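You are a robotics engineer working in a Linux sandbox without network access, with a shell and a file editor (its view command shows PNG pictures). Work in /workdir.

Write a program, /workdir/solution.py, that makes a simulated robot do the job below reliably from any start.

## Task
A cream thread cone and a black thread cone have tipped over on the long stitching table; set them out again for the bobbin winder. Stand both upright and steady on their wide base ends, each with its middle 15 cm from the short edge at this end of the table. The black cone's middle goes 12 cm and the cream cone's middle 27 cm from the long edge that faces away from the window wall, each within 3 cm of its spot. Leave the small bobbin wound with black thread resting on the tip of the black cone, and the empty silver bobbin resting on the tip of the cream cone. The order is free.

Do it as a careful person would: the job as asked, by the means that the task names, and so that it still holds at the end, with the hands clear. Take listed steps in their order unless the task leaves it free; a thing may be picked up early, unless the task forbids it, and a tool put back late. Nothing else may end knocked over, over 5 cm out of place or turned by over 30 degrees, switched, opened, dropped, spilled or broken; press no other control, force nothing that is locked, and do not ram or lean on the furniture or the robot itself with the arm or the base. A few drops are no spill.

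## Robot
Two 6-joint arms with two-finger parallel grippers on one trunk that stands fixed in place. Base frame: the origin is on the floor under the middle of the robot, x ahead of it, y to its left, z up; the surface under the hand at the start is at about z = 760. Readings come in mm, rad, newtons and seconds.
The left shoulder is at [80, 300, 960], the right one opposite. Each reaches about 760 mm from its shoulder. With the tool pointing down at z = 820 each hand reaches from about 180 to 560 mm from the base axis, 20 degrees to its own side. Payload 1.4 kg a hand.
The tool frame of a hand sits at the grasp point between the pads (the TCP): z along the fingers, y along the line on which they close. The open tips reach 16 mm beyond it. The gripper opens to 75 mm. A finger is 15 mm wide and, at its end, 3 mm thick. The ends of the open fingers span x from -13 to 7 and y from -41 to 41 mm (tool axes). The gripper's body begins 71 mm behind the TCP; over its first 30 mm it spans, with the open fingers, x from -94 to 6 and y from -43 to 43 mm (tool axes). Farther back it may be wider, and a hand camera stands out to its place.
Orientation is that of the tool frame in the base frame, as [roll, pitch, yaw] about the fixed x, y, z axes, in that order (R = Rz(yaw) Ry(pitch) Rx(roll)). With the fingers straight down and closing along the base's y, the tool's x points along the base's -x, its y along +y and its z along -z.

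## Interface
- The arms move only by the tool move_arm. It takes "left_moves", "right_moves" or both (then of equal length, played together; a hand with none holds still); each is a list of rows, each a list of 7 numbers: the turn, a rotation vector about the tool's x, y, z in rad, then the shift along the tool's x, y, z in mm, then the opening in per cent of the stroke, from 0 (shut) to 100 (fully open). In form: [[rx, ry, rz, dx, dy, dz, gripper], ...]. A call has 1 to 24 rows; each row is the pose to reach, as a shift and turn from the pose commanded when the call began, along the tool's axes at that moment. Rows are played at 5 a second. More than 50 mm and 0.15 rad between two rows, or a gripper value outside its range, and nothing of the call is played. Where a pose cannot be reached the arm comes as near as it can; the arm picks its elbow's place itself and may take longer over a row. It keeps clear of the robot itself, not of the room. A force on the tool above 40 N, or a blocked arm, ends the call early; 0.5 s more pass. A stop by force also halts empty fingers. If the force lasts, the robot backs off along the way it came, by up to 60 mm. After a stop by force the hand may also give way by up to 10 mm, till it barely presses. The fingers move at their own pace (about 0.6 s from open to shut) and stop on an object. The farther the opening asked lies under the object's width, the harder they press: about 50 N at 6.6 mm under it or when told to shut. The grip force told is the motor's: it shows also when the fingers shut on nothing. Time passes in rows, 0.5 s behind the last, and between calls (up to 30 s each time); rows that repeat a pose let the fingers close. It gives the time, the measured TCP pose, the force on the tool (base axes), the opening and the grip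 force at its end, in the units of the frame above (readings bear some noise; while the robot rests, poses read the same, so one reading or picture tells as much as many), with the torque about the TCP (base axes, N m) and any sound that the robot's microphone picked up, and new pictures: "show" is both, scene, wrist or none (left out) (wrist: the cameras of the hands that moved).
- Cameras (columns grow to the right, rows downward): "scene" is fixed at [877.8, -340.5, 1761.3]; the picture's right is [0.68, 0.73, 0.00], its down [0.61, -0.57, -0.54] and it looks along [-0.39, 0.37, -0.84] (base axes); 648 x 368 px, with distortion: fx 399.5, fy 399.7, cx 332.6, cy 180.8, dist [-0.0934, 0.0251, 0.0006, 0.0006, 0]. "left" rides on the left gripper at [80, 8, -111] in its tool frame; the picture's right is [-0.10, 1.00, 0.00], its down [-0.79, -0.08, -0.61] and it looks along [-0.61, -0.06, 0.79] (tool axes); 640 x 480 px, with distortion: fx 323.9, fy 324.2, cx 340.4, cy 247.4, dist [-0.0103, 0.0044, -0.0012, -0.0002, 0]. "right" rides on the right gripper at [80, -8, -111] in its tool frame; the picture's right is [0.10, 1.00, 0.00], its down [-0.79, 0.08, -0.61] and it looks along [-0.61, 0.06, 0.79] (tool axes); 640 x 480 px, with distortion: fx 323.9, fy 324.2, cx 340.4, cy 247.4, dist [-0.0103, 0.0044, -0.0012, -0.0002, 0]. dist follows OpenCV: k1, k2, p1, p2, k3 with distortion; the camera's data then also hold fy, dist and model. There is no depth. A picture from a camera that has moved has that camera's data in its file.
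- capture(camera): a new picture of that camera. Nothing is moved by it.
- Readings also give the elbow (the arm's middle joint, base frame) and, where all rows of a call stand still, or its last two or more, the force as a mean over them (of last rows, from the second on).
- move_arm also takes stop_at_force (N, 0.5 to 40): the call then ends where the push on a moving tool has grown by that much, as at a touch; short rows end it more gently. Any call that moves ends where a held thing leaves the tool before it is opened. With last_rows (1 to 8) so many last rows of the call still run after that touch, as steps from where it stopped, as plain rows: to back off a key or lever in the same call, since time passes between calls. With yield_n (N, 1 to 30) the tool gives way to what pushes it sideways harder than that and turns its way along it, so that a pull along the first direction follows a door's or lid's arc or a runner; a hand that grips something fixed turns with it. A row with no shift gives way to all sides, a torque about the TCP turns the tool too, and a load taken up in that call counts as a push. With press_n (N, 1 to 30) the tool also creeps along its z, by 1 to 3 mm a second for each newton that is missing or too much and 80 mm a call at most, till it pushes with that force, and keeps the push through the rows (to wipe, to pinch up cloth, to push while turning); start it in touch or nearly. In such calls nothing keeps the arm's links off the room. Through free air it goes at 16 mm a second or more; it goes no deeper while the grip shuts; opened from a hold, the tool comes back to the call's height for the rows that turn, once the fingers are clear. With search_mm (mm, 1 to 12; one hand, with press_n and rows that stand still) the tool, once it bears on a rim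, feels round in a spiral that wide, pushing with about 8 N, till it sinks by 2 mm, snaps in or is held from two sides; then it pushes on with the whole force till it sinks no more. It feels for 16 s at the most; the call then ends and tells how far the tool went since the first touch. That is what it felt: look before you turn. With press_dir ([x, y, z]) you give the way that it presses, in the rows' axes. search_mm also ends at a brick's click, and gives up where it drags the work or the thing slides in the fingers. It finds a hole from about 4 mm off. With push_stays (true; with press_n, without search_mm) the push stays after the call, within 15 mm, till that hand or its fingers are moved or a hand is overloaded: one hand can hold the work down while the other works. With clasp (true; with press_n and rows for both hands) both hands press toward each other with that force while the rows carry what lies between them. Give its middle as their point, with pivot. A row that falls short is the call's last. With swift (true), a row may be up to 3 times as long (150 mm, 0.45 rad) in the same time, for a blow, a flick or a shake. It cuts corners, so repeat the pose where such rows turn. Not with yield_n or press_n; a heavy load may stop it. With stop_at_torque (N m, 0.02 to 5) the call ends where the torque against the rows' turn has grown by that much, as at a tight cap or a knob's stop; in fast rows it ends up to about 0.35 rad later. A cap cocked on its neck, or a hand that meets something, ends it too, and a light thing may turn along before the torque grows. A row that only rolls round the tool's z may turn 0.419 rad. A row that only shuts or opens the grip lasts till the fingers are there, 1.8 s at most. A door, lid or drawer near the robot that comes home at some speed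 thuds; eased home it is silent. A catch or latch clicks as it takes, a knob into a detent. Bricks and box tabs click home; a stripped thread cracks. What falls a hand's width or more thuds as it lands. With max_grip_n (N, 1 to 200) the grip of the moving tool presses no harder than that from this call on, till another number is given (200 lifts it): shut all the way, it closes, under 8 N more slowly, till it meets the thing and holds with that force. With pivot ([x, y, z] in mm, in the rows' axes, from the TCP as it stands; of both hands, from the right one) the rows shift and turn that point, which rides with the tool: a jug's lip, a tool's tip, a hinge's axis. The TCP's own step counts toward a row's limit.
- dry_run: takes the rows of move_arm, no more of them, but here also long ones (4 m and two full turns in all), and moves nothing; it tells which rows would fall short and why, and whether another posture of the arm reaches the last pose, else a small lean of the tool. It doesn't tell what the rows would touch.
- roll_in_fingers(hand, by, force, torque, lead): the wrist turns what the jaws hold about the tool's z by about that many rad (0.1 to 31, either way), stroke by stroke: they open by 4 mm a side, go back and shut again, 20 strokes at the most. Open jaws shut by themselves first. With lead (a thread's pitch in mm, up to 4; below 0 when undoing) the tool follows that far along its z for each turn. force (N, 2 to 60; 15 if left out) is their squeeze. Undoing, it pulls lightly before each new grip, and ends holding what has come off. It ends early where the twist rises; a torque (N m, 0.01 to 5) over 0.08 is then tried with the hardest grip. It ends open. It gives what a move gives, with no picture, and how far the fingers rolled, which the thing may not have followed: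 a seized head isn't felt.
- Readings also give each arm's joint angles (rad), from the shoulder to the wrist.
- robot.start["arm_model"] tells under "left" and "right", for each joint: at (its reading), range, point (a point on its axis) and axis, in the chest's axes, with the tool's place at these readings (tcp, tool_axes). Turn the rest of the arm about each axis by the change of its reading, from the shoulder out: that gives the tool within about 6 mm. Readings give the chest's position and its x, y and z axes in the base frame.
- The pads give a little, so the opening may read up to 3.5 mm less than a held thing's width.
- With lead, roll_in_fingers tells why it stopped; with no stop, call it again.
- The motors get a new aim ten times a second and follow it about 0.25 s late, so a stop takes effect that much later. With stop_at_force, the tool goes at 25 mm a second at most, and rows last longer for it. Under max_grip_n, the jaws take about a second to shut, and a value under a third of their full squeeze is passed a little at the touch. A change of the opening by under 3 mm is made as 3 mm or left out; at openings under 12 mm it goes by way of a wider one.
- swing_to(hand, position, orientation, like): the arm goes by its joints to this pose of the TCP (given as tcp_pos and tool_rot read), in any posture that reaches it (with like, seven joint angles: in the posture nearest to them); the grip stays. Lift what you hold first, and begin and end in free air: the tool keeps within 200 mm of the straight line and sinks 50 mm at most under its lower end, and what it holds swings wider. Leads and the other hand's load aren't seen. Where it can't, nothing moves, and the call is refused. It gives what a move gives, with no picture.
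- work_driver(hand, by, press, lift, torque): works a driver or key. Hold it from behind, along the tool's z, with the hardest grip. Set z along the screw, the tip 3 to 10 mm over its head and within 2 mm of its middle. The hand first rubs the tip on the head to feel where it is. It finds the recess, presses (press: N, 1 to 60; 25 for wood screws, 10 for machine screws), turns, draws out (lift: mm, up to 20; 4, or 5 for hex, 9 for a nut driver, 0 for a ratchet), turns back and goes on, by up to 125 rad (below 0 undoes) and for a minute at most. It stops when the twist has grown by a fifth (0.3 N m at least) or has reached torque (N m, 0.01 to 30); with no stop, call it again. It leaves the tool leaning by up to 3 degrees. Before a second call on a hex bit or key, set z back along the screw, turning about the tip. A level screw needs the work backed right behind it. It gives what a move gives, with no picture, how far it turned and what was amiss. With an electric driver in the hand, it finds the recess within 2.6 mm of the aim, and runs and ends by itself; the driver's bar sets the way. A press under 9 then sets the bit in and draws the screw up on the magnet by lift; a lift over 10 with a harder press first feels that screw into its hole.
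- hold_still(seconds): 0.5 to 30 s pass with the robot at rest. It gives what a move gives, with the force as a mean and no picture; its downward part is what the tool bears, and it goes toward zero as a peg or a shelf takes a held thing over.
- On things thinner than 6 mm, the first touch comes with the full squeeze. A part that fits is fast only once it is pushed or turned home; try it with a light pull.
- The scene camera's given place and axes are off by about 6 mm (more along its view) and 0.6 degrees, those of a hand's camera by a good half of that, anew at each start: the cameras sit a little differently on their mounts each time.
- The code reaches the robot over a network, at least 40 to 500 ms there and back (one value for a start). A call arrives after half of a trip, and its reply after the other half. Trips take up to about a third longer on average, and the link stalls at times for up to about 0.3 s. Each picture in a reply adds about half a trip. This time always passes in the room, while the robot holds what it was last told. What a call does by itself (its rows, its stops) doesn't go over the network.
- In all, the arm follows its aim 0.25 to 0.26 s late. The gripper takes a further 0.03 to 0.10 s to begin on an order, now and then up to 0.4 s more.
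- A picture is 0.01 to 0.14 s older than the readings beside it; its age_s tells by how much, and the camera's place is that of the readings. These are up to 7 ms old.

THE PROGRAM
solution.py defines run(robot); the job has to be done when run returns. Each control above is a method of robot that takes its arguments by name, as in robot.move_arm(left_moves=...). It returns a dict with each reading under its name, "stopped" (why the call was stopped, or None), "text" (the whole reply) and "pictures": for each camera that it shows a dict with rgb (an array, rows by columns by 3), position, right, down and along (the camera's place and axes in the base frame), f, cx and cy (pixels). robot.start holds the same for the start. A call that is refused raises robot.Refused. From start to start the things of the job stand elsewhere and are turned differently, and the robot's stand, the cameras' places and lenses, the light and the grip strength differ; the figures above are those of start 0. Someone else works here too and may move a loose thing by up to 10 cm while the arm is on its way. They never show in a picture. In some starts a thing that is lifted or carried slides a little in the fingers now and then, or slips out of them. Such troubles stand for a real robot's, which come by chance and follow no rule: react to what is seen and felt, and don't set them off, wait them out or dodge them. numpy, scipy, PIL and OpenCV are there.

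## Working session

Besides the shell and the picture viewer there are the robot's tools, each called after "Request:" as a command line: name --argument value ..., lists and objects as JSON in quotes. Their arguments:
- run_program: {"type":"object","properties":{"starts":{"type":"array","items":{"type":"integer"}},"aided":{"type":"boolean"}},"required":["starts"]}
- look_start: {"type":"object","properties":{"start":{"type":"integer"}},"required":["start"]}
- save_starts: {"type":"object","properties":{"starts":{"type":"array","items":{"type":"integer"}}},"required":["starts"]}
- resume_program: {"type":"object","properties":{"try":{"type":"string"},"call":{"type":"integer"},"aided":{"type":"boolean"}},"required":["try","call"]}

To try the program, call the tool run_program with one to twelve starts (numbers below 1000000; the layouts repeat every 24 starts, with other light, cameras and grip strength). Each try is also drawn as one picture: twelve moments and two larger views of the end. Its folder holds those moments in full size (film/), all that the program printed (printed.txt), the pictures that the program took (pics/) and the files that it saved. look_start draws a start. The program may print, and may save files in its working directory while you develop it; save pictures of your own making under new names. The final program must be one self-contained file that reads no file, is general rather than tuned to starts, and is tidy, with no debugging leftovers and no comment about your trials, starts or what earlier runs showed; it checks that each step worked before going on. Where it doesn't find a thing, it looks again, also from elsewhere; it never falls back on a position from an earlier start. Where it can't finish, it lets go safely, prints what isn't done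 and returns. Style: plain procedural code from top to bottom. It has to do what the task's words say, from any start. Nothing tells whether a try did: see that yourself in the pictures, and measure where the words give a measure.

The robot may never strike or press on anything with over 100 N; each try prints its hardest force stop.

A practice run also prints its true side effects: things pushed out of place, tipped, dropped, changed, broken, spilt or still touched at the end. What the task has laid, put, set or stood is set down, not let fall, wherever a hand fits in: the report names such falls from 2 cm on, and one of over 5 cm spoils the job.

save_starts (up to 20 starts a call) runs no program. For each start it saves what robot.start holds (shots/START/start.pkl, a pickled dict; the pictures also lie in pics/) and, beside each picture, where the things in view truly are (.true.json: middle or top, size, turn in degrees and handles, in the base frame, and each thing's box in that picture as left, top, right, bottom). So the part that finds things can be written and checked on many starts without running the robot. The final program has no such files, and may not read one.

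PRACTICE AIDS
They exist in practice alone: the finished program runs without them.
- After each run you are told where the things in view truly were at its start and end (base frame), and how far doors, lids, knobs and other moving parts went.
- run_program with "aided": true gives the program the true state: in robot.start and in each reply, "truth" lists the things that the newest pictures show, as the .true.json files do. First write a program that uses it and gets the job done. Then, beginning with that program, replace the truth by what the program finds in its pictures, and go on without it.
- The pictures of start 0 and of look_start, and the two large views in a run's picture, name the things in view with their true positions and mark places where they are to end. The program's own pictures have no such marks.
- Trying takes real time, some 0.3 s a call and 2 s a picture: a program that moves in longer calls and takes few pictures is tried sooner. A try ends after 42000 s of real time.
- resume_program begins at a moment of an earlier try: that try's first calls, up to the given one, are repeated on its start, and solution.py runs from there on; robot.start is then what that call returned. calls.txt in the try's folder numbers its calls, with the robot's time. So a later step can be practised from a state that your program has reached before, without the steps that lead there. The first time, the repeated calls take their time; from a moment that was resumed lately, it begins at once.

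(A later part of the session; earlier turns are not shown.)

```bash
cd /workdir/dev; cat p2_vision.py
```

```text
# ---------------------------------------------------------------- pictures

FINGER_CORNERS = np.array([(7, 0, 16), (7, 3, 16), (-9, 0, 16), (-17, 0, 0), (7, 0, -71), (7, 30, -52), (7, 30, -71),
                           (-94, 0, -66), (-94, 30, -66)])
BODY_CORNERS = np.array([(x, y, z) for x in (7, -94) for y in (-48, 48) for z in (-62, -101)])
FINGER_END = np.array([(6, 0.5, 16), (6, 3.2, 16), (6, 7.6, -10), (-4.2, 0.5, 16), (-20.3, 0, 0)])
EDGE_NORMALS = np.float32([(np.cos(angle), np.sin(angle)) for angle in np.arange(12) * np.pi / 12])


def project(view, points):
    """Pixel columns and rows of points; those behind the camera land far outside the picture."""
    seen = (points - view.position) @ view.axes.T
    depth = np.maximum(seen[..., 2], 1e-3)
    x, y = np.clip(seen[..., 0] / depth, -3, 3), np.clip(seen[..., 1] / depth, -3, 3)
    k1, k2, p1, p2, k3 = view.dist
    r2 = np.minimum(x * x + y * y, 2.0)
    radial = 1 + r2 * (k1 + r2 * (k2 + r2 * k3))
    bent = np.stack([x * radial + 2 * p1 * x * y + p2 * (r2 + 2 * x * x),
                     y * radial + 2 * p2 * x * y + p1 * (r2 + 2 * y * y)], -1)
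    return view.middle + view.focal * bent


def pixels_per_mm(view, points):
    return view.focal[0] / np.maximum((points - view.position) @ view.axes[2], 1.0)


def in_picture(view, pixels, border=2):
    return np.all((pixels >= border) & (pixels < np.array(view.rgb.shape[1::-1]) - 1 - border), axis=-1)


def sample(image, pixels):
    """Values of an image between its pixels."""
    if image.ndim == 3:
        return np.stack([sample(image[..., k], pixels) for k in range(image.shape[2])], -1)
    return ndimage.map_coordinates(image, [pixels[..., 1], pixels[..., 0]], output=float, order=1, mode="nearest")


def cover(view, bodies):
    """Mark the parts of a picture that these balls hide."""
    for ball in bodies:
        sight = ball[:3] - view.position
        if sight @ view.axes[2] > ball[3]:
            across = unit(np.cross(sight, view.axes[1]))
            angles = np.linspace(0, 2 * np.pi, 16, endpoint=False)[:, None]
            rim = ball[:3] + ball[3] * (np.cos(angles) * across + np.sin(angles) * np.cross(unit(sight), across))
            cv2.fillConvexPoly(view.hidden, np.round(project(view, rim)).astype(np.int32), 1)


def sharp_edges(rgb):
    """The gradient at sharp edges, in units of the picture's grain; soft shadows are left out."""
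    def gradient(sigma):
        smooth = cv2.GaussianBlur(rgb.astype(np.float32), (0, 0), sigma)
        return np.stack([cv2.Scharr(smooth, -1, 1, 0), cv2.Scharr(smooth, -1, 0, 1)], -1) / 32.0

    def brightness_and_tint(g):
        return np.stack([g.mean(2), (g[:, :, 1] - g[:, :, 2]) / 2, (g[:, :, 1] - g[:, :, 0]) / 2], 2)

    fine, coarse = brightness_and_tint(gradient(0.8)), brightness_and_tint(gradient(2.6))
    size = np.linalg.norm(fine, axis=-1) + 1e-6
    sharp = np.clip(size - np.sum(fine * coarse, -1) / size, 0, size)
    bright = rgb.mean(2) > 0.6 * np.percentile(rgb, 90)
    grain = 0.6 + 1.5 * np.median(size[bright], axis=0)
    edges = fine * (sharp / size / grain)[..., None]
    best = np.argmax(sharp / grain, axis=2)[..., None, None]
    return np.take_along_axis(edges, best, 2)[:, :, 0]


def make_view(picture):
    rgb = np.asarray(picture["rgb"])
    return SimpleNamespace(
        rgb=rgb, edges=sharp_edges(rgb), hidden=np.zeros(rgb.shape[:2], np.uint8), hand=None,
        position=np.array(picture["position"], float), dist=picture.get("dist", np.zeros(5)),
        axes=np.array([picture["right"], picture["down"], picture["along"]], float),
        focal=np.array([picture["f"], picture.get("fy", picture["f"])]),
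        middle=np.array([picture["cx"], picture["cy"]]))


def mount_error(view, place, axes, opening):
    """How far a hand's camera sits from its given place, as the fingertips in its picture tell; else None."""
    grey = view.rgb.mean(2).astype(np.float32)
    slopes, misses = [], []
    for side in (1, -1):
        corners = place + ((FINGER_END + [0, opening / 2, 0]) * [1, side, 1]) @ axes.T
        pixels = project(view, corners)
        left, top = np.round(pixels[0]).astype(int) - [16, 8]
        wedge = np.full((256, 256), 255, np.uint8)
        cv2.fillConvexPoly(wedge, cv2.convexHull(((pixels - [left, top] + 0.5) * 8).astype(np.int32)), 0)
        wedge = cv2.resize(wedge.astype(np.float32), (32, 32), interpolation=cv2.INTER_AREA)
        likeness = cv2.matchTemplate(grey[top - 30:top + 62, left - 30:left + 62],
                                     cv2.GaussianBlur(wedge, (0, 0), 0.7), cv2.TM_CCOEFF_NORMED)
        _, best, _, where = cv2.minMaxLoc(cv2.resize(likeness, None, fx=5, fy=5, interpolation=cv2.INTER_CUBIC))
        if best < 0.9:
            return None
        slopes.append((project(view, corners[0] - axes.T) - pixels[0]).T)
        misses.append((np.array(where) - 2) / 5 - 30)
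    error, residue = np.linalg.lstsq(np.vstack(slopes), np.hstack(misses), rcond=None)[:2]
    return error if residue[0] < 5.0 else None


def steady_picture(job, camera):
    """A picture that is like the one before it; a hand may sway for a while without its readings showing it."""
    before = None
    for count in range(8):
        picture = job.robot.capture(camera=camera)["pictures"][camera]
        small = cv2.resize(np.asarray(picture["rgb"], np.float32).mean(2), (160, 120), interpolation=cv2.INTER_AREA)
        if camera == "scene" or count and np.percentile(np.abs(small / small.mean() - before), 99) < 0.25:
            break
        if count:
            job.reply = job.robot.hold_still(seconds=0.5)
        before = small / small.mean()
    return picture


def look(job, camera):
    """A new picture, in which what the robot and the rail hide is marked."""
    view = make_view(steady_picture(job, camera))
    if camera == "scene":
        view.position = view.position + job.scene_shift
    for hand in SIDE:
        place, axes = read_pose(job, hand)
        opening = job.reply[hand + "_opening"]
        if hand == camera:
            error = mount_error(view, place, axes, opening) if job.load[hand] is None else None
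            job.mount_errors[hand] += [] if error is None else [error]
            view.position = view.position + axes @ np.median(job.mount_errors[hand] or [np.zeros(3)], axis=0)
            view.hand = place
            finger = FINGER_CORNERS + [0, opening / 2, 0]
            for corners in (finger, finger * [1, -1, 1], BODY_CORNERS):
                pixels = np.round(project(view, place + corners @ axes.T)).astype(np.int32)
                cv2.fillConvexPoly(view.hidden, cv2.convexHull(pixels), 1)
        else:
            cover(view, arm_balls(hand, joints_for(hand, place, axes), opening))
    cover(view, job.rail - [0, 0, 0, 8])
    view.hidden = cv2.dilate(view.hidden, np.ones((5, 5), np.uint8))
    return view


# ---------------------------------------------------------------- fitting round things to the edges in a picture

def outline(view, thing):
    """Points on the visible rims and sides of a round thing, and the direction of the edge at each."""
    heights, radii = thing.shape.T
    spacing = radii.max() / 6.5
    sight = view.position - thing.centre
    towards = unit(sight - (sight @ thing.axis) * thing.axis)
    frame = np.array([towards, np.cross(thing.axis, towards), thing.axis])
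    eye = frame @ sight
    face_out, face_up = np.r_[0, np.diff(heights), 0], np.r_[-1, -np.diff(radii), 1]
    points, tangents = [], []
    for k, (height, radius) in enumerate(thing.shape):
        angles = np.linspace(0, 2 * np.pi, int(2 * np.pi * np.sqrt(radius * radii.max()) / spacing), endpoint=False)
        facing = [face_out[j] * (eye[0] * np.cos(angles) - radius) + face_up[j] * (eye[2] - height) > 0
                  for j in (k, k + 1)]
        convex = face_out[k] * face_up[k + 1] > face_up[k] * face_out[k + 1]
        angles = angles[facing[0] | facing[1] if convex else facing[0] & facing[1]]
        points.append(np.column_stack([radius * np.cos(angles), radius * np.sin(angles), 0 * angles + height]))
        tangents.append(np.column_stack([-np.sin(angles), np.cos(angles), 0 * angles]))
        if face_out[k + 1] > 2 * spacing:
            graze = (radius - face_up[k + 1] * (eye[2] - height) / face_out[k + 1]) / max(eye[0], 1e-6)
            for side in (-1, 1) if abs(graze) < 1 else ():
                ends = np.column_stack([np.outer(radii[k:k + 2], [graze, side * np.sqrt(1 - graze ** 2)]),
                                        heights[k:k + 2]])
                line = np.linspace(*ends, int(1.5 * face_out[k + 1] / spacing) + 2)[1:-1]
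                points.append(line)
                tangents.append(np.tile(unit(ends[1] - ends[0]), (len(line), 1)))
    points, tangents = np.vstack(points), np.vstack(tangents)
    cuts = np.linspace(heights[0], heights[-1], 20)[1:-1]
    cut_heights, cut_radii = np.r_[heights, cuts], np.r_[radii, np.interp(cuts, heights, radii)]
    rays = eye - points
    share = (cut_heights - points[:, 2:]) / (rays[:, 2:] + 1e-9)
    off_axis = np.hypot(points[:, :1] + share * rays[:, :1], points[:, 1:2] + share * rays[:, 1:2])
    free = ~np.any((share > 1e-6) & (share < 1) & (off_axis < cut_radii - 0.15), axis=1)
    return thing.centre + points[free] @ frame, tangents[free] @ frame


def outline_in_picture(view, thing):
    """The points of an outline, their pixels, the normals there and the share of the outline's length at each."""
    points, tangents = outline(view, thing)
    pixels = project(view, points)
    along = project(view, points + 0.2 * tangents) - pixels
    lengths = np.linalg.norm(along, axis=1) / pixels_per_mm(view, points)
    return points, pixels, unit(along)[:, ::-1] * [1, -1], lengths / (lengths.sum() + 1e-9)


def edge_match(edges, normals):
    """From 0 to 1: how clearly there is an edge across these normals."""
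    power = edges[..., 0] ** 2 + edges[..., 1] ** 2 + 1e-6
    aligned = (edges[..., 0] * normals[..., 0] + edges[..., 1] * normals[..., 1]) ** 2 / power
    return power / (1 + power) * (aligned ** 2) ** 2


def refine(view, start, guess, loose):
    """Shift and tilt a thing till its outline lies on the picture's edges, and score the match.

    loose tells how far it may be from the guess: shifts along and turns about x, y and z.
    """
    change = np.r_[start.centre - guess.centre, np.cross(guess.axis, start.axis)]
    thing = start
    first_reach = np.clip(0.13 * guess.shape[:, 1].max() * pixels_per_mm(view, guess.centre), 2.0, 8.0)
    for reach in np.geomspace(first_reach, 1.3, 7):
        points, pixels, normals, shares = outline_in_picture(view, thing)
        shown = in_picture(view, pixels) & (sample(view.hidden, pixels) == 0)
        if shown.sum() < 12:
            return Thing(shape=guess.shape, centre=guess.centre, axis=guess.axis, score=0.0, merit=-1.0)
        points, pixels, normals, shares = points[shown], pixels[shown], normals[shown], shares[shown]
        offsets = np.arange(-np.ceil(2 * reach), np.ceil(2 * reach) + 1)
        edges = sample(view.edges, pixels[:, None] + offsets[:, None] * normals[:, None])
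        across = np.abs(np.sum(edges * normals[:, None], -1))
        before, peak, after = across[:, :-2], across[:, 1:-1], across[:, 2:]
        places = offsets[1:-1] + 0.5 * (after - before) / np.maximum(2 * peak - before - after, 1e-6)
        match = edge_match(edges, normals[:, None])[:, 1:-1] * (peak >= before) * (peak > after)
        match *= np.exp(-0.5 * (places / reach) ** 2)
        best = np.arange(len(points)), match.argmax(1)
        miss, weight = np.where(match[best] > 0, places[best], 0.0), match[best]
        moves = np.array([np.broadcast_to(e, points.shape) for e in np.eye(3)]
                         + [np.cross(e, points - thing.centre) for e in np.eye(3)])
        slopes = 1e3 * np.sum((project(view, points + 1e-3 * moves) - pixels) * normals, -1).T
        stiffness = 3.0 / np.square(loose)
        change = change + np.linalg.solve(slopes.T @ (weight[:, None] * slopes) + np.diag(stiffness),
                                          slopes.T @ (weight * miss) - stiffness * change)
        thing = Thing(shape=guess.shape, centre=guess.centre + change[:3],
                      axis=Rotation.from_rotvec(change[3:]).apply(guess.axis))
    facing = np.square(normals @ EDGE_NORMALS.T) * shares[:, None]
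    on_average, at_worst = weight @ shares / shares.sum(), np.min(weight @ facing / (facing.sum(0) + 1e-6))
    thing.score = (on_average + at_worst) / 2 * min(shares.sum() / 0.75, 1.0)
    thing.merit = thing.score - 0.01 * np.sum(np.square(change / loose))
    return thing


def fit(view, guess, loose):
    """Refine from the guess, then again from jolted copies of the best fit, which escape a false hold."""
    best = refine(view, guess, guess, loose)
    size = guess.shape[:, 1].max()
    for count, jolt in enumerate(np.random.default_rng(0).normal(size=(12, 7))):
        if count >= 2 and best.score < 0.18:
            break
        sight = unit(best.centre - view.position)
        centre = best.centre + 0.07 * size * jolt[:3] + sight * jolt[3] * min(loose[2], 12.0)
        axis = Rotation.from_rotvec(jolt[4:] * np.minimum(loose[3:], 0.05)).apply(unit(best.axis + 0.3 * guess.axis))
        again = refine(view, Thing(shape=guess.shape, centre=centre, axis=axis), guess, loose)
        best = max(best, again, key=lambda thing: thing.merit)
    return best


def edge_maps(view, reach):
    """For each direction, how near each pixel is to such an edge; the picture gets a blank frame."""
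    disc = cv2.getStructuringElement(cv2.MORPH_ELLIPSE, (2 * reach + 1, 2 * reach + 1))
    maps = [edge_match(view.edges, normal) * (view.hidden == 0) for normal in EDGE_NORMALS]
    maps = np.array([cv2.GaussianBlur(cv2.dilate(m, disc), (0, 0), 0.6 * reach) for m in maps])
    return np.pad(maps - 0.8 * maps.mean(0), ((0, 0), (1, 1), (1, 1)))


def search(view, shape, centres, axes, step, count, loose=None):
    """The best fits of a shape among all these centres (step mm apart) and axes, the best first."""
    plain = (np.linalg.norm(view.edges, axis=-1) < 1.5) | (view.hidden > 0)
    to_edge = sample(cv2.distanceTransform(plain.astype(np.uint8), cv2.DIST_L2, 3), project(view, centres))
    centres = centres[in_picture(view, project(view, centres), -30)
                      & ((centres - view.position) @ view.axes[2] > 70.0)
                      & (to_edge < 1.2 * shape[:, 1].max() * pixels_per_mm(view, centres))]
    if len(centres) == 0:
        return []
    cell = max(40.0, 0.17 * np.linalg.norm(centres - view.position, axis=1).min())
    _, cell_of = np.unique(np.floor(centres / cell), axis=0, return_inverse=True)
    maps, scores, best_axes = {}, np.full(len(centres), -1.0), np.zeros((len(centres), 3))
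    for index in range(cell_of.max() + 1):
        members = np.flatnonzero(cell_of.ravel() == index)
        middle = centres[members].mean(0)
        reach = int(np.clip(round(0.55 * step * pixels_per_mm(view, middle)), 1, 5))
        if reach not in maps:
            maps[reach] = edge_maps(view, reach)
        shifts = project(view, centres[members]) - project(view, middle)
        for axis in axes:
            _, pixels, normals, shares = outline_in_picture(view, Thing(shape=shape, centre=middle, axis=axis))
            bins = np.abs(normals @ EDGE_NORMALS.T).argmax(1)
            columns = np.clip(pixels[:, 0] + shifts[:, :1] + 1.5, 0, view.rgb.shape[1] + 1).astype(int)
            rows = np.clip(pixels[:, 1] + shifts[:, 1:] + 1.5, 0, view.rgb.shape[0] + 1).astype(int)
            score = maps[reach][bins, rows, columns] @ shares
            better = score > scores[members]
            scores[members[better]], best_axes[members[better]] = score[better], axis
    found = []
    while len(found) < count and scores.max() > 0.05:
        best = scores.argmax()
        guess = Thing(shape=shape, centre=centres[best], axis=best_axes[best])
        found.append(fit(view, guess, looseness(view, guess.centre) if loose is None else loose))
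        scores[np.linalg.norm(centres - centres[best], axis=1) < 0.6 * shape[:, 1].max()] = -1.0
    return sorted(found, key=lambda thing: -thing.merit)


def looseness(view, centre):
    """How far a thing that rests at a known height may seem shifted and turned; a hand's camera is less sure."""
    if view.hand is None:
        return np.array([15.0, 15.0, 1.5, 0.015, 0.015, 0.2])
    return np.array([15.0, 15.0, 4.0 + 0.03 * np.linalg.norm(centre - view.hand), 0.05, 0.05, 0.2])


def grid_round(centre, radius, step, plane=np.eye(3)[:2]):
    line = np.arange(-(radius // step), radius // step + 1) * step
    shifts = np.array(list(product(line, line)))
    return centre + shifts[np.linalg.norm(shifts, axis=1) <= radius] @ plane


def at_height_on_ray(view, point, height):
    """The place at this height that a picture shows at the same pixel as this point."""
    ray = point - view.position
    return view.position + ray * (height - view.position[2]) / ray[2]


def lying_axis(heading):
    """The axis of a lying cone whose base lies towards the heading, as seen from its tip."""
    return turn("z", heading) @ turn("y", -LYING_TILT) @ UP
```

```bash
cd /workdir/dev; cat p3_find.py
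```

```text
# ---------------------------------------------------------------- what the pictures show

def colours_at(view, points):
    """The colours at these points; NaN where the picture does not show them."""
    pixels = project(view, points)
    shown = in_picture(view, pixels) & (sample(view.hidden, pixels) == 0)
    return np.where(shown[..., None], sample(view.rgb, pixels), np.nan)


def white_in(view):
    pixels = view.rgb[::4, ::4].reshape(-1, 3)
    return np.median(pixels[pixels.min(1) >= np.percentile(pixels.min(1), 85)], axis=0)


def is_coloured(view, colours):
    """Whether these are strong colours, once the camera's colour cast is taken out."""
    white = white_in(view)
    colours = colours * white.mean() / white
    return colours.max(-1) - colours.min(-1) > 0.3 * (colours.max(-1) + 25.0)


def table_in(view):
    """The corner where the near short edge meets the long edge away from the window, and the table's axes."""
    def step_up(points, inward, span):
        inner, outer = (colours_at(view, points + sign * span * inward).mean(-1) for sign in (1, -1))
        return np.nan_to_num((inner - outer) / (inner + outer + 60.0))

    origin, white = np.array([0.0, 450.0, TABLE_Z]), np.percentile(view.rgb.mean(2), 95)
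    along, across = np.arange(80.0, 800.0, 4.0), np.arange(0.0, 1200.0, 4.0)
    grid = np.stack(np.broadcast_arrays(along[:, None], across, 0.0), -1)
    width = int(TABLE_WIDTH / 4.0)
    best = (0.0, None, None)
    for angle in np.radians(np.arange(-15.0, 15.1, 1.5)):
        axes = np.diag([1.0, -1.0, 1.0]) @ turn("z", angle)
        points = origin + grid @ axes
        end, side = (np.tanh(5 * step_up(points, axes[k], 8.0)) for k in (0, 1))
        end = np.cumsum(end * np.nan_to_num(colours_at(view, points + 20.0 * axes[0]).mean(-1) / white) ** 2, 1)
        side = np.cumsum(side[::-1], 0)[::-1]
        score = (end[:, width:] - end[:, :-width] + side[:, :-width] - side[:, width:])[:len(along) // 2]
        if score.max() > best[0]:
            best = (score.max(), points[np.unravel_index(score.argmax(), score.shape)], axes)
    score, corner, axes = best
    if score < 120.0:
        return None
    for reach in (14.0, 6.0):
        offsets, equations, misses = np.arange(-reach, reach + 0.1, 0.5), [], []
        for k, length in ((0, TABLE_WIDTH), (1, 380.0)):
            for run_along in np.arange(15.0, length - 10.0, 6.0):
                rise_in = step_up(corner + run_along * axes[1 - k] + offsets[:, None] * axes[k], axes[k], 2.5)
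                if rise_in.max() > 0.1 and 0 < rise_in.argmax() < len(offsets) - 1:
                    equations.append([1 - k, k, run_along * (2 * k - 1)])
                    misses.append(offsets[rise_in.argmax()])
        equations, misses = np.array(equations), np.array(misses)
        if len(misses) < 30 or equations[:, :2].sum(0).min() < 10:
            return None
        weights = np.ones(len(misses))
        for _ in range(6):
            shift = np.linalg.lstsq(equations * weights[:, None], misses * weights, rcond=None)[0]
            weights = 1 / np.hypot(1, (equations @ shift - misses) / 1.5)
        corner, axes = corner + shift[:2] @ axes[:2], axes @ turn("z", shift[2])
    return corner, axes


def table_grid(job, step):
    """Places on the part of the table that the arms can work on, and a little beyond its edges."""
    along, across = np.meshgrid(np.arange(-25.0, 580.0, step), np.arange(-25.0, TABLE_WIDTH, step))
    return on_table(job, along.ravel(), across.ravel())


def clutter_in(job, view):
    """Balls for the coloured things on the table: they stand wherever a whole column looks coloured."""
    places = table_grid(job, 25.0)
    places = places[table_margin(job, places) > 0]
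    taken = places[is_coloured(view, colours_at(view, places[:, None] + np.outer([6, 40, 75], UP))).all(1)]
    return np.vstack([balls(taken + height * UP, 20.0) for height in (20.0, 50.0, 80.0, 105.0)])


def band_pixels(view, thing, lower, upper):
    """Pixels that show a round thing between two rims (height, radius)."""
    towards = unit(np.cross(thing.axis, np.cross(view.position - thing.centre, thing.axis)))
    angles = np.linspace(-np.pi, np.pi, 36, endpoint=False)[:, None]
    outward = np.cos(angles) * towards + np.sin(angles) * np.cross(thing.axis, towards)
    normals = unit((upper[0] - lower[0]) * outward + (lower[1] - upper[1]) * thing.axis)
    points = np.array([thing.centre + height * thing.axis + radius * outward
                       for height, radius in np.linspace(lower, upper, 8)[1:-1]])
    pixels = project(view, points[np.sum(unit(view.position - points) * normals, -1) > 0.3])
    return pixels[in_picture(view, pixels) & (sample(view.hidden, pixels) == 0)]


def is_plain(view, thing):
    """Whether a fit looks as plain as a cone's side or a bobbin's top, unlike print or a heap of things."""
    pixels = band_pixels(view, thing, *(CONE[1:3] if thing.shape is CONE else [(5.75, 9.5), (5.75, 0.0)]))
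    return np.sum(np.linalg.norm(sample(view.edges, pixels), axis=-1) > 1.5) < max(len(pixels) / 3, 4)


def cone_name(view, cone):
    """'black' or 'cream', by how light and how yellow the thread is beside the table; None if it is neither."""
    thread = sample(view.rgb, np.vstack([band_pixels(view, cone, *CONE[k:k + 2]) for k in (1, 2)]))
    if len(thread) < 9 or is_coloured(view, np.median(thread, axis=0)):
        return None
    white = white_in(view)
    not_overexposed = view.rgb[(view.rgb.max(2) < 245) & (view.rgb.min(2) > 0.55 * white.min())]
    cast = np.median(np.vstack([not_overexposed, white]), axis=0)
    red, green, blue = np.median(thread, axis=0) / cast * cast.mean() / white.mean()
    creaminess = (red + green + blue) / 3 + 5.0 * ((red + green) / 2 - blue)
    return "black" if creaminess < 0.34 else "cream" if creaminess > 0.39 else None


def sound_fits(view, found, apart):
    """Those of these fits that are good, the best first, without any that is the same thing again."""
    kept = []
    for thing in sorted(found, key=lambda thing: -thing.merit):
        off_rays = [np.cross(thing.centre - other.centre, unit(other.centre - view.position)) for other in kept]
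        if thing.score > FIRST_MATCH and is_plain(view, thing) and all(np.linalg.norm(v) > apart for v in off_rays):
            kept.append(thing)
    return kept


def cones_in(view, places):
    """The cones that lie or stand on these places of the table."""
    colours = colours_at(view, places + LYING_HEIGHT * UP)
    grey = places[np.isfinite(colours[:, 0]) & ~is_coloured(view, colours)]
    lying = [lying_axis(heading) for heading in np.radians(np.arange(0, 360, 9))]
    return sound_fits(view, search(view, CONE, grey + LYING_HEIGHT * UP, lying, 6.0, 6)
                      + search(view, CONE, places + CONE[-1, 0] * UP, [UP], 6.0, 3), 38.0)


def bobbins_in(view, places):
    return sound_fits(view, search(view, SOME_BOBBIN, places + SOME_BOBBIN[-1, 0] * UP, [UP], 2.5, 7), 16.0)


def sight(view, thing, radius):
    """Where a picture shows a thing that should be within this radius of its noted place; else None."""
    best = fit(view, thing, looseness(view, thing.centre))
    if best.score < 0.6:
        step = 4.0 if thing.shape is CONE else 2.0
        axes = [thing.axis] if stands(thing) else [turn("z", angle) @ thing.axis for angle in (-0.1, 0.0, 0.1)]
        found = search(view, thing.shape, grid_round(thing.centre, radius, step), axes, step, 2)
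        best = max([best] + found, key=lambda other: other.score)
    return best if best.score > NEXT_MATCH and is_plain(view, best) else None


def bobbin_on_tip(view, cone, name):
    """The bobbin that rests on this cone's tip; else None. Off the middle, the bare tip may look like one."""
    seat = seat_on(cone)
    for bobbin in search(view, BOBBINS[name], grid_round(seat, 12.0, 2.0), [cone.axis], 2.0, 3,
                         np.array([10.0, 10.0, 1.5, 0.02, 0.02, 0.2])):
        off_middle = np.linalg.norm(bobbin.centre - seat)
        if off_middle < 13.0 and bobbin.score > TIP_MATCH + 0.01 * off_middle:
            return bobbin
    return None


def hide(view, cone):
    """Keep a cone, and what may rest on its tip, from being taken for something else."""
    heights = np.array([-52.0, -38.0, -22.0, -5.0, 12.0, 30.0, 52.0, 64.0])
    cover(view, balls(cone.centre + np.outer(heights, cone.axis), [32, 31, 30, 28, 26, 25, 15, 16]))


def take_in(job, view):
    """Note the clutter, cones and bobbins that a hand's picture shows; gives the names of the things seen.

    The bobbins look alike: each gets the name of the nearest one known, and the fingers tell later which it is.
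    """
    def in_sight(places):
        return places[np.linalg.norm(places - view.position, axis=1) < 2.0 * (view.position[2] - TABLE_Z) + 60.0]

    job.clutter["hand"] = clutter_in(job, view)
    view, seen = SimpleNamespace(**{**vars(view), "hidden": view.hidden.copy()}), {}
    for name in SPOTS.keys() & job.done:
        hide(view, sight(view, job.things[name], 50.0) or job.things[name])
    if SPOTS.keys() - job.done:
        for cone in cones_in(view, in_sight(table_grid(job, 6.0))):
            name = cone_name(view, cone)
            if name is not None and name not in job.done:
                seen.setdefault(name, cone)
            hide(view, cone)
    for bobbin in bobbins_in(view, in_sight(table_grid(job, 2.5))):
        apart = {name: level_distance(job.things[name].centre, bobbin.centre) if name in job.things else 90.0
                 for name in CONE_OF if name not in job.done and name not in seen}
        if apart and min(apart.values()) < 140.0:
            seen[min(apart, key=apart.get)] = bobbin
    job.things.update(seen)
    return seen.keys()


# ---------------------------------------------------------------- looking round

def find_table(job):
    """Find the table in the scene camera's picture; if the arms are in the way, they move and it looks again."""
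    for shift in ((0.0, 0.0, 0.0), (0.0, 0.0, 120.0), (40.0, 110.0, 60.0)):
        for hand in SIDE:
            park(job, hand, np.array(shift))
        view = look(job, "scene")
        table = table_in(view)
        if table is not None:
            job.corner, job.table_axes = table
            post = on_table(job, *RAIL_POST, np.arange(0.0, RAIL_HEIGHT, 20.0))
            bar = on_table(job, np.arange(RAIL_POST[0], 800.0, 20.0), RAIL_POST[1], RAIL_HEIGHT)
            job.rail = balls(np.vstack([post, bar]), 25.0)
            job.clutter["scene"] = clutter_in(job, view)
            return


def look_at(job, target, side, height, hands=tuple(SIDE)):
    """A picture of a place from a hand at this height over the table, facing as nearly as it can to this side."""
    options = []
    for hand in hands:
        around = obstacles(job, hand)
        for heading, lean in product(np.radians(np.arange(-90, 91, 15)), np.radians((0, 15, 30, 45))):
            axes = tool_axes(heading, lean)
            place = target + axes[:, 2] * (TABLE_Z + height - target[2]) / axes[2, 2]
            room = room_at(job, hand, [place], axes, STROKE, around)
            if room > 15.0:
                cost = abs(heading - side) + abs(lean - 0.3) + effort(job, hand, place, axes) - min(room, 40.0) / 40
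                options.append((cost, hand, place, axes))
    if not options:
        return None
    _, hand, place, axes = min(options, key=lambda option: option[0])
    make_way(job, hand)
    job.opening[hand] = STROKE
    travel(job, hand, place, axes)
    return look(job, hand)


def survey(job):
    """Look over the table, from its end to where the arms' reach ends."""
    for along in WIDE_LOOKS:
        view = look_at(job, on_table(job, along, TABLE_WIDTH / 2), LOOKING_SIDES[0], 220.0)
        if view is not None:
            take_in(job, view)


def hunt(job, name):
    """Look for a thing where it was last, then all over the table, from far and near and from several sides."""
    targets = [(job.last_seen[name], 170.0)] if name in job.last_seen else []
    targets += [(on_table(job, along, TABLE_WIDTH / 2), 220.0) for along in WIDE_LOOKS[::-1]]
    targets += [(on_table(job, *place), 170.0) for place in product((80.0, 240.0, 400.0), (450.0, 290.0, 110.0))]
    for side, (target, height) in product(LOOKING_SIDES, targets):
        view = look_at(job, target, side, height)
        if view is not None and name in take_in(job, view):
            return True
    return False


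def views_of(job, name, hand=None):
    """Pictures of a standing cone, one by one: from where this hand is, then from several sides."""
    if hand is not None:
        yield look(job, hand)
    for side in LOOKING_SIDES:
        view = look_at(job, job.things[name].centre + 20.0 * UP, side, 190.0)
        if view is not None:
            yield view


def align_with_scene(job, name, cone):
    """Shift the table so that it lies to this standing cone as the scene camera shows it, if it does."""
    view = look(job, "scene")
    centre = cone.centre * [1, 1, 0] + (TABLE_Z + CONE[-1, 0]) * UP
    shape = CROWNED_CONE if name in map(CONE_OF.get, job.done) else CONE
    found = search(view, shape, grid_round(centre, 70.0, 3.0), [UP], 3.0, 5)
    if not found or found[0].score < (HELD_MATCH if job.held else FREE_MATCH):
        return False
    shift = (centre - found[0].centre) * [1, 1, 0]
    job.scene_shift = job.scene_shift + shift
    job.corner = job.corner + shift
    job.rail = job.rail + np.r_[shift, 0.0]
    job.clutter["scene"] = job.clutter["scene"] + np.r_[shift, 0.0]
    return True
```

```bash
cd /workdir/dev; sed -n 1,330p p4_job.py
```

```text
# ---------------------------------------------------------------- choosing how to take and put down

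def favoured_side(job, name):
    """Each new attempt comes from another side."""
    return LOOKING_SIDES[job.attempts[name] % len(LOOKING_SIDES)]


def grasps(thing, side):
    """The ways to take a thing: cost, place of the TCP, axes of the tool and opening of the fingers."""
    all_round = np.radians(np.arange(-180, 180, 12))
    if thing.shape is not CONE:
        for heading, lean, opening in product(all_round, np.radians((15, 23, 30, 38, 45, 52, 58)), (48.0, 38.0)):
            axes = tool_axes(heading, lean)
            cost = 1.2 * lean + 0.4 * abs(heading - side) - opening / 30
            yield cost, thing.centre - axes @ BOBBIN_IN_TOOL, axes, opening
    elif stands(thing):
        for heading, lean in product(all_round, np.radians((15, 30))):
            yield lean + 0.4 * abs(heading - side), thing.centre + 20.0 * thing.axis, tool_axes(heading, lean), STROKE
    else:
        to_base = np.arctan2(-thing.axis[1], -thing.axis[0])
        for flip, lean, skew, roll, opening in product((0.0, np.pi), np.radians(np.arange(-45, 46, 15)),
                                                       (0.0, -0.14, 0.14), (0.0, -0.3, 0.3), (STROKE, 66.0)):
            axes = Rotation.from_rotvec(roll * thing.axis).as_matrix() @ tool_axes(to_base + flip + skew, lean)
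            cost = 0.5 * abs(lean - 0.8) + 2.0 * abs(skew) + 1.5 * abs(roll) - opening / 30
            yield cost, thing.centre + 14.0 * thing.axis + (3.0 + 12.0 * abs(roll)) * UP, axes, opening


def back_off(thing, axes):
    """From the grasp to where the hand hovers over a thing and sees it."""
    if thing.shape is not CONE:
        return 32.0 * UP - 14.0 * axes[:, 2]
    return 60.0 * UP - 20.0 * axes[:, 2] if stands(thing) else 40.0 * UP - 40.0 * axes[:, 2]


def least_room(job, name):
    """The clearance that is asked for; a thing that proves hard to get at is given less."""
    return max(5.0 - 4.0 * job.attempts[name], -8.0)


def free_places(job, name, height):
    """Places out of the way, with a cost; those near the arm that reaches the whole table cost least."""
    along, across = np.meshgrid(np.arange(70.0, 340.0, 45.0), np.arange(70.0, 480.0, 45.0))
    places = on_table(job, along.ravel(), across.ravel(), height)
    keep_off = [spot(job, other) for other in SPOTS] + [on_table(job, *RAIL_POST)]
    keep_off += [thing.centre for other, thing in job.things.items() if other != name]
    apart = np.min([level_distance(places, place) for place in keep_off], axis=0)
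    foot = min(map(arm_foot, SIDE), key=lambda foot: level_distance(foot, on_table(job, 0.0, TABLE_WIDTH / 2)))
    costs = np.abs(level_distance(places, foot) - 400.0) / 150 - np.minimum(apart, 170.0) / 40
    return [(costs[k], places[k]) for k in np.argsort(costs) if apart[k] > 125.0]


def plan_release(job, hand, name, load, axes, errand, least):
    """The best pose of the tool that puts its load down for this errand with at least this room; else None.

    The errands are "spot" for a cone, "tip" for a bobbin, and "aside" for either, just as it is turned.
    """
    axis, but = axes @ load.axis, [name]
    if errand == "aside":
        goals = free_places(job, name, -lowest(Thing(shape=load.shape, centre=np.zeros(3), axis=axis)))
    elif errand == "spot":
        goals = [(0.0, spot(job, name))]
    elif CONE_OF[name] in job.done and axes[2, 2] < -np.cos(np.radians(35.0)):
        goals, but = [(0.0, seat_on(job.things[CONE_OF[name]]))], [name, CONE_OF[name]]
    else:
        return None
    if errand != "aside":
        axes = Rotation.from_rotvec(unit(np.cross(axis, UP)) * np.arccos(min(axis[2], 1.0))).as_matrix() @ axes
    around = obstacles(job, hand, but)
    opening = STROKE if load.shape is CONE else 48.0
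    options = []
    for cost, centre in goals:
        for spin in np.radians(np.arange(0, 360, 8)):
            turned = turn("z", spin) @ axes
            place, pointing = centre - turned @ load.centre, turned @ load.axis
            room = room_at(job, hand, [place, place + 35.0 * UP, place + 60.0 * UP], turned, opening, around, load)
            if room > least:
                if pointing[2] < 0.5:
                    askew = 3.0 * abs(np.arctan2(-pointing[1], -pointing[0]) - bearing(hand, centre))
                else:
                    askew = 0.4 * abs(heading_of(turned))
                options.append((cost + askew - min(room, 30.0) / 20, place, turned))
        if len(options) > 30:
            break
    return min(options, key=lambda option: option[0])[1:] if options else None


def plan_grasp(job, name, errands):
    """The best grasp of a thing for the first of these errands that can be done."""
    thing, least, options = job.things[name], least_room(job, name), []
    for hand in SIDE:
        around = obstacles(job, hand, [name])
        for cost, place, axes, opening in grasps(thing, favoured_side(job, name)):
            way = [place + share * back_off(thing, axes) for share in (0.0, 0.4, 1.0)]
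            room = room_at(job, hand, way, axes, opening, around)
            if room > least:
                cost += effort(job, hand, place, axes) - min(room, 10.0) / 15 - min(room, 25.0) / 40
                options.append(SimpleNamespace(cost=cost, hand=hand, place=place, axes=axes, opening=opening))
    for errand in errands:
        tried = set()
        for grasp in sorted(options, key=lambda grasp: grasp.cost):
            load = in_tool(thing, grasp.place, grasp.axes)
            sort = (grasp.hand, round(np.arctan2(load.axis[0], load.axis[2]) / 0.12))
            if sort not in tried and plan_release(job, grasp.hand, name, load, grasp.axes, errand, least) is not None:
                return grasp
            tried.add(sort)
    for other in neighbours(job, name) - job.done:
        forget(job, other)
    raise Setback(f"there is no room to take the {TITLES[name]}")


# ---------------------------------------------------------------- taking and putting down

def forget(job, name):
    job.done.discard(name)
    if name in job.things:
        job.last_seen[name] = job.things.pop(name).centre


def neighbours(job, name):
    """The names of this thing and of those near it."""
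    return {other for other, thing in job.things.items() if level_distance(thing.centre, job.things[name].centre) < 150}


def sight_again(job, view, name, radius):
    """Bring the note of a thing up to date from this picture."""
    thing = sight(view, job.things[name], radius)
    if thing is None:
        forget(job, name)
        raise Setback(f"the {TITLES[name]} is not where it was")
    job.things[name] = thing
    return thing


def hover_over(job, name, errands):
    """Bring a hand over a thing, first high and then low, planning anew till what it sees agrees with its plan."""
    hand = None
    for count in range(6):
        grasp, before = plan_grasp(job, name, errands), job.things[name]
        if grasp.hand != hand:
            hand = grasp.hand
            view = look_at(job, before.centre, heading_of(grasp.axes), 140.0, [hand])
            if view is not None and name not in take_in(job, view):
                sight_again(job, view, name, 60.0)
            continue
        make_way(job, hand)
        job.opening[hand] = grasp.opening
        travel(job, hand, grasp.place + back_off(before, grasp.axes), grasp.axes)
        view = look(job, hand)
        for other in neighbours(job, name) - {name} - (job.done & CONE_OF.keys()):
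            job.things[other] = sight(view, job.things[other], 25.0) or job.things[other]
        thing = sight_again(job, view, name, 35.0)
        grasp.place = grasp.place + thing.centre - before.centre
        room = room_at(job, hand, [grasp.place], grasp.axes, grasp.opening, obstacles(job, hand, [name]))
        if (level_distance(thing.centre, before.centre) < 22.0 and room > least_room(job, name) - count
                and (thing.shape is not CONE or thing.axis @ before.axis > np.cos(0.12))):
            return grasp
    raise Setback(f"the {TITLES[name]} is somewhere else at each look")


def reach_round(job, name, grasp):
    """Lower the open fingers round a thing, till their camera shows it between them; a bobbin's go onto the table."""
    hand, axes, thing = grasp.hand, grasp.axes, job.things[name]
    offset, is_cone = grasp.place - thing.centre, thing.shape is CONE
    job.opening[hand] = grasp.opening
    for count in range(5):
        glide(job, hand, thing.centre + offset + 0.45 * back_off(thing, axes), axes, within=4.0)
        if count == 0:
            thing = sight_again(job, look(job, hand), name, 20.0)
        if is_cone:
            glide(job, hand, thing.centre + offset, axes, within=4.0)
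        else:
            touch_down(job, hand, thing.centre + offset, axes)
        view, (place, reached) = look(job, hand), read_pose(job, hand)
        thing = sight_again(job, view, name, 20.0)
        if not is_cone:
            table = place[2] + np.min(FINGER_END @ reached[2])
            thing.centre = at_height_on_ray(view, thing.centre, table + SOME_BOBBIN[-1, 0])
        ahead, aside, _ = np.abs(turn("z", -heading_of(axes)) @ (thing.centre + offset - place))
        if ahead < (12.0 if is_cone else 4.0 + 0.5 * count) and aside < (8.0 if is_cone else 6.0):
            return thing
    raise Setback(f"the fingers do not get round the {TITLES[name]}")


def name_by_feel(job, name, width):
    """Which bobbin is in the fingers; if it is the other one, their notes change places."""
    felt = "empty" if width > BETWEEN_BOBBINS else "wound"
    if felt == name or felt in job.done:
        return name
    for notes in (job.things, job.last_seen):
        notes.pop(name, None)
        if felt in notes:
            notes[name] = notes.pop(felt)
    return felt


def pick_up(job, name, errands):
    """Take a thing and lift it a little; gives the hand that holds it."""
    grasp = hover_over(job, name, errands)
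    hand, thing, is_cone = grasp.hand, reach_round(job, name, grasp), name in SPOTS
    relax(job, hand)
    forget(job, name)
    set_fingers(job, hand, 0.0, max_grip_n=40.0 if is_cone else 20.0)
    width = job.reply[hand + "_opening"]
    if not (40.0 < width < 62.0 if is_cone else 20.0 < width < 28.0):
        raise Setback(f"the fingers missed the {TITLES[name]}")
    job.held = name if is_cone else name_by_feel(job, name, width)
    load = in_tool(thing, *read_pose(job, hand))
    job.load[hand] = Thing(shape=BOBBINS.get(job.held, CONE), centre=load.centre * [1, 0, 1], axis=load.axis)
    rise(job, hand, 45.0 if is_cone else 28.0)
    check_load(job, hand)
    return hand


def check_load(job, hand):
    """Make sure that the load is still held, and see how it sits in the fingers now; gives the picture."""
    if job.reply[hand + "_opening"] < 10.0:
        raise Setback(f"the {TITLES[job.held]} has slipped out")
    view, (place, axes) = look(job, hand), read_pose(job, hand)
    load, loose = placed(job.load[hand], place, axes), np.array([6.0, 6.0, 6.0, 0.1, 0.1, 0.1])
    fits = [fit(view, load, loose)]
    if fits[0].score < 0.5:
        step = 4.0 if load.shape is CONE else 2.0
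        swung = Rotation.from_rotvec(np.outer(np.arange(-0.5, 0.51, 0.1), axes[:, 1])).apply(load.axis)
        fits += search(view, load.shape, grid_round(load.centre, 5 * step, step, axes.T[::2]), swung, step, 2, loose)
    fits[0].score += 0.05
    seen = max(fits, key=lambda thing: thing.score)
    if seen.score > NEXT_MATCH:
        job.load[hand] = in_tool(seen, place, axes)
    return view


def carry(job, hand, errand):
    """Bring the load over its place for this errand; gives the pose that puts it down, or None if there is none."""
    pose = plan_release(job, hand, job.held, job.load[hand], job.aim[hand][1], errand, least_room(job, job.held) - 4.0)
    if pose is not None:
        travel(job, hand, pose[0] + (45.0 if job.held in SPOTS else 35.0) * UP, pose[1])
        check_load(job, hand)
    return pose


def let_go(job, hand):
    """Open the fingers round what has been set down, and lift them off it."""
    relax(job, hand)
    thing = placed(job.load[hand], *read_pose(job, hand))
    is_cone = thing.shape is CONE
    job.things[job.held] = thing if is_cone else Thing(shape=SOME_BOBBIN, centre=thing.centre, axis=UP)
    job.held = job.load[hand] = None
    set_fingers(job, hand, STROKE if is_cone else 48.0)
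    rise(job, hand, 80.0 if is_cone else 40.0)


def lower_to_table(job, hand):
    place, axes = read_pose(job, hand)
    place = place - (lowest(placed(job.load[hand], place, axes)) - TABLE_Z) * UP
    touch_down(job, hand, place, axes)


def put_aside(job, hand):
    if carry(job, hand, "aside") is None:
        raise Setback(f"there is no free place for the {TITLES[job.held]}")
    lower_to_table(job, hand)
    let_go(job, hand)


def recover(job):
    """After a setback: set down what is still held, free the fingers and lift the hands."""
    def set_down_here(job, hand):
        lower_to_table(job, hand)
        let_go(job, hand)

    def draw_back(job, hand):
        if job.opening[hand] == 0.0 and job.reply[hand + "_opening"] > 10.0:
            set_fingers(job, hand, min(job.reply[hand + "_opening"] + 20.0, STROKE))
        job.load[hand] = None
        if read_pose(job, hand)[0][2] < TABLE_Z + 135.0:
            rise(job, hand, 60.0)

    for hand, step in product(SIDE, (put_aside, set_down_here, draw_back)):
        if job.load[hand] is not None and job.reply[hand + "_opening"] < 10.0:
            job.last_seen[job.held] = read_pose(job, hand)[0] * [1, 1, 0] + TABLE_Z * UP
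            job.load[hand] = None
        if step is draw_back or job.load[hand] is not None:
            try:
                step(job, hand)
            except Setback as trouble:
                print(f"While drawing back: {trouble}.")
    job.held = None


# ---------------------------------------------------------------- the job

def off_spot(job, name, cone):
    return level_distance(cone.centre, spot(job, name))


def check_cone(job, name, hand):
    """See from a hand that a cone stands, and that it is the right one."""
    for view in views_of(job, name, hand):
        cone = sight(view, job.things[name], 60.0)
        if cone is not None and stands(cone) and cone_name(view, cone) in (name, None):
            job.things[name] = cone
            return
    forget(job, name)
    raise Setback(f"the {TITLES[name]} does not stand where it was put")


def check_spot(job, name, allowed):
    """A standing cone is done when the scene camera shows it on its spot; if that cannot, the hand's word counts."""
    park_both(job)
    job.done.discard(name)
    seen = align_with_scene(job, name, job.things[name])
    miss = off_spot(job, name, job.things[name])
    if miss > (allowed if seen else 2 * allowed):
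        raise Setback(f"the {TITLES[name]} stands {miss:.0f} mm off its spot")
    job.done.add(name)


def check_bobbin(job, name, hand=None):
    """A bobbin is done when a hand's camera shows it well on its cone's tip."""
    stood = False
    for view in views_of(job, CONE_OF[name], hand):
        cone = sight(view, job.things[CONE_OF[name]], 60.0)
        stood = stood or cone is not None
        bobbin = cone and bobbin_on_tip(view, cone, name)
        if bobbin is not None:
            job.things.update({CONE_OF[name]: cone, name: bobbin})
            job.done.add(name)
            return
```

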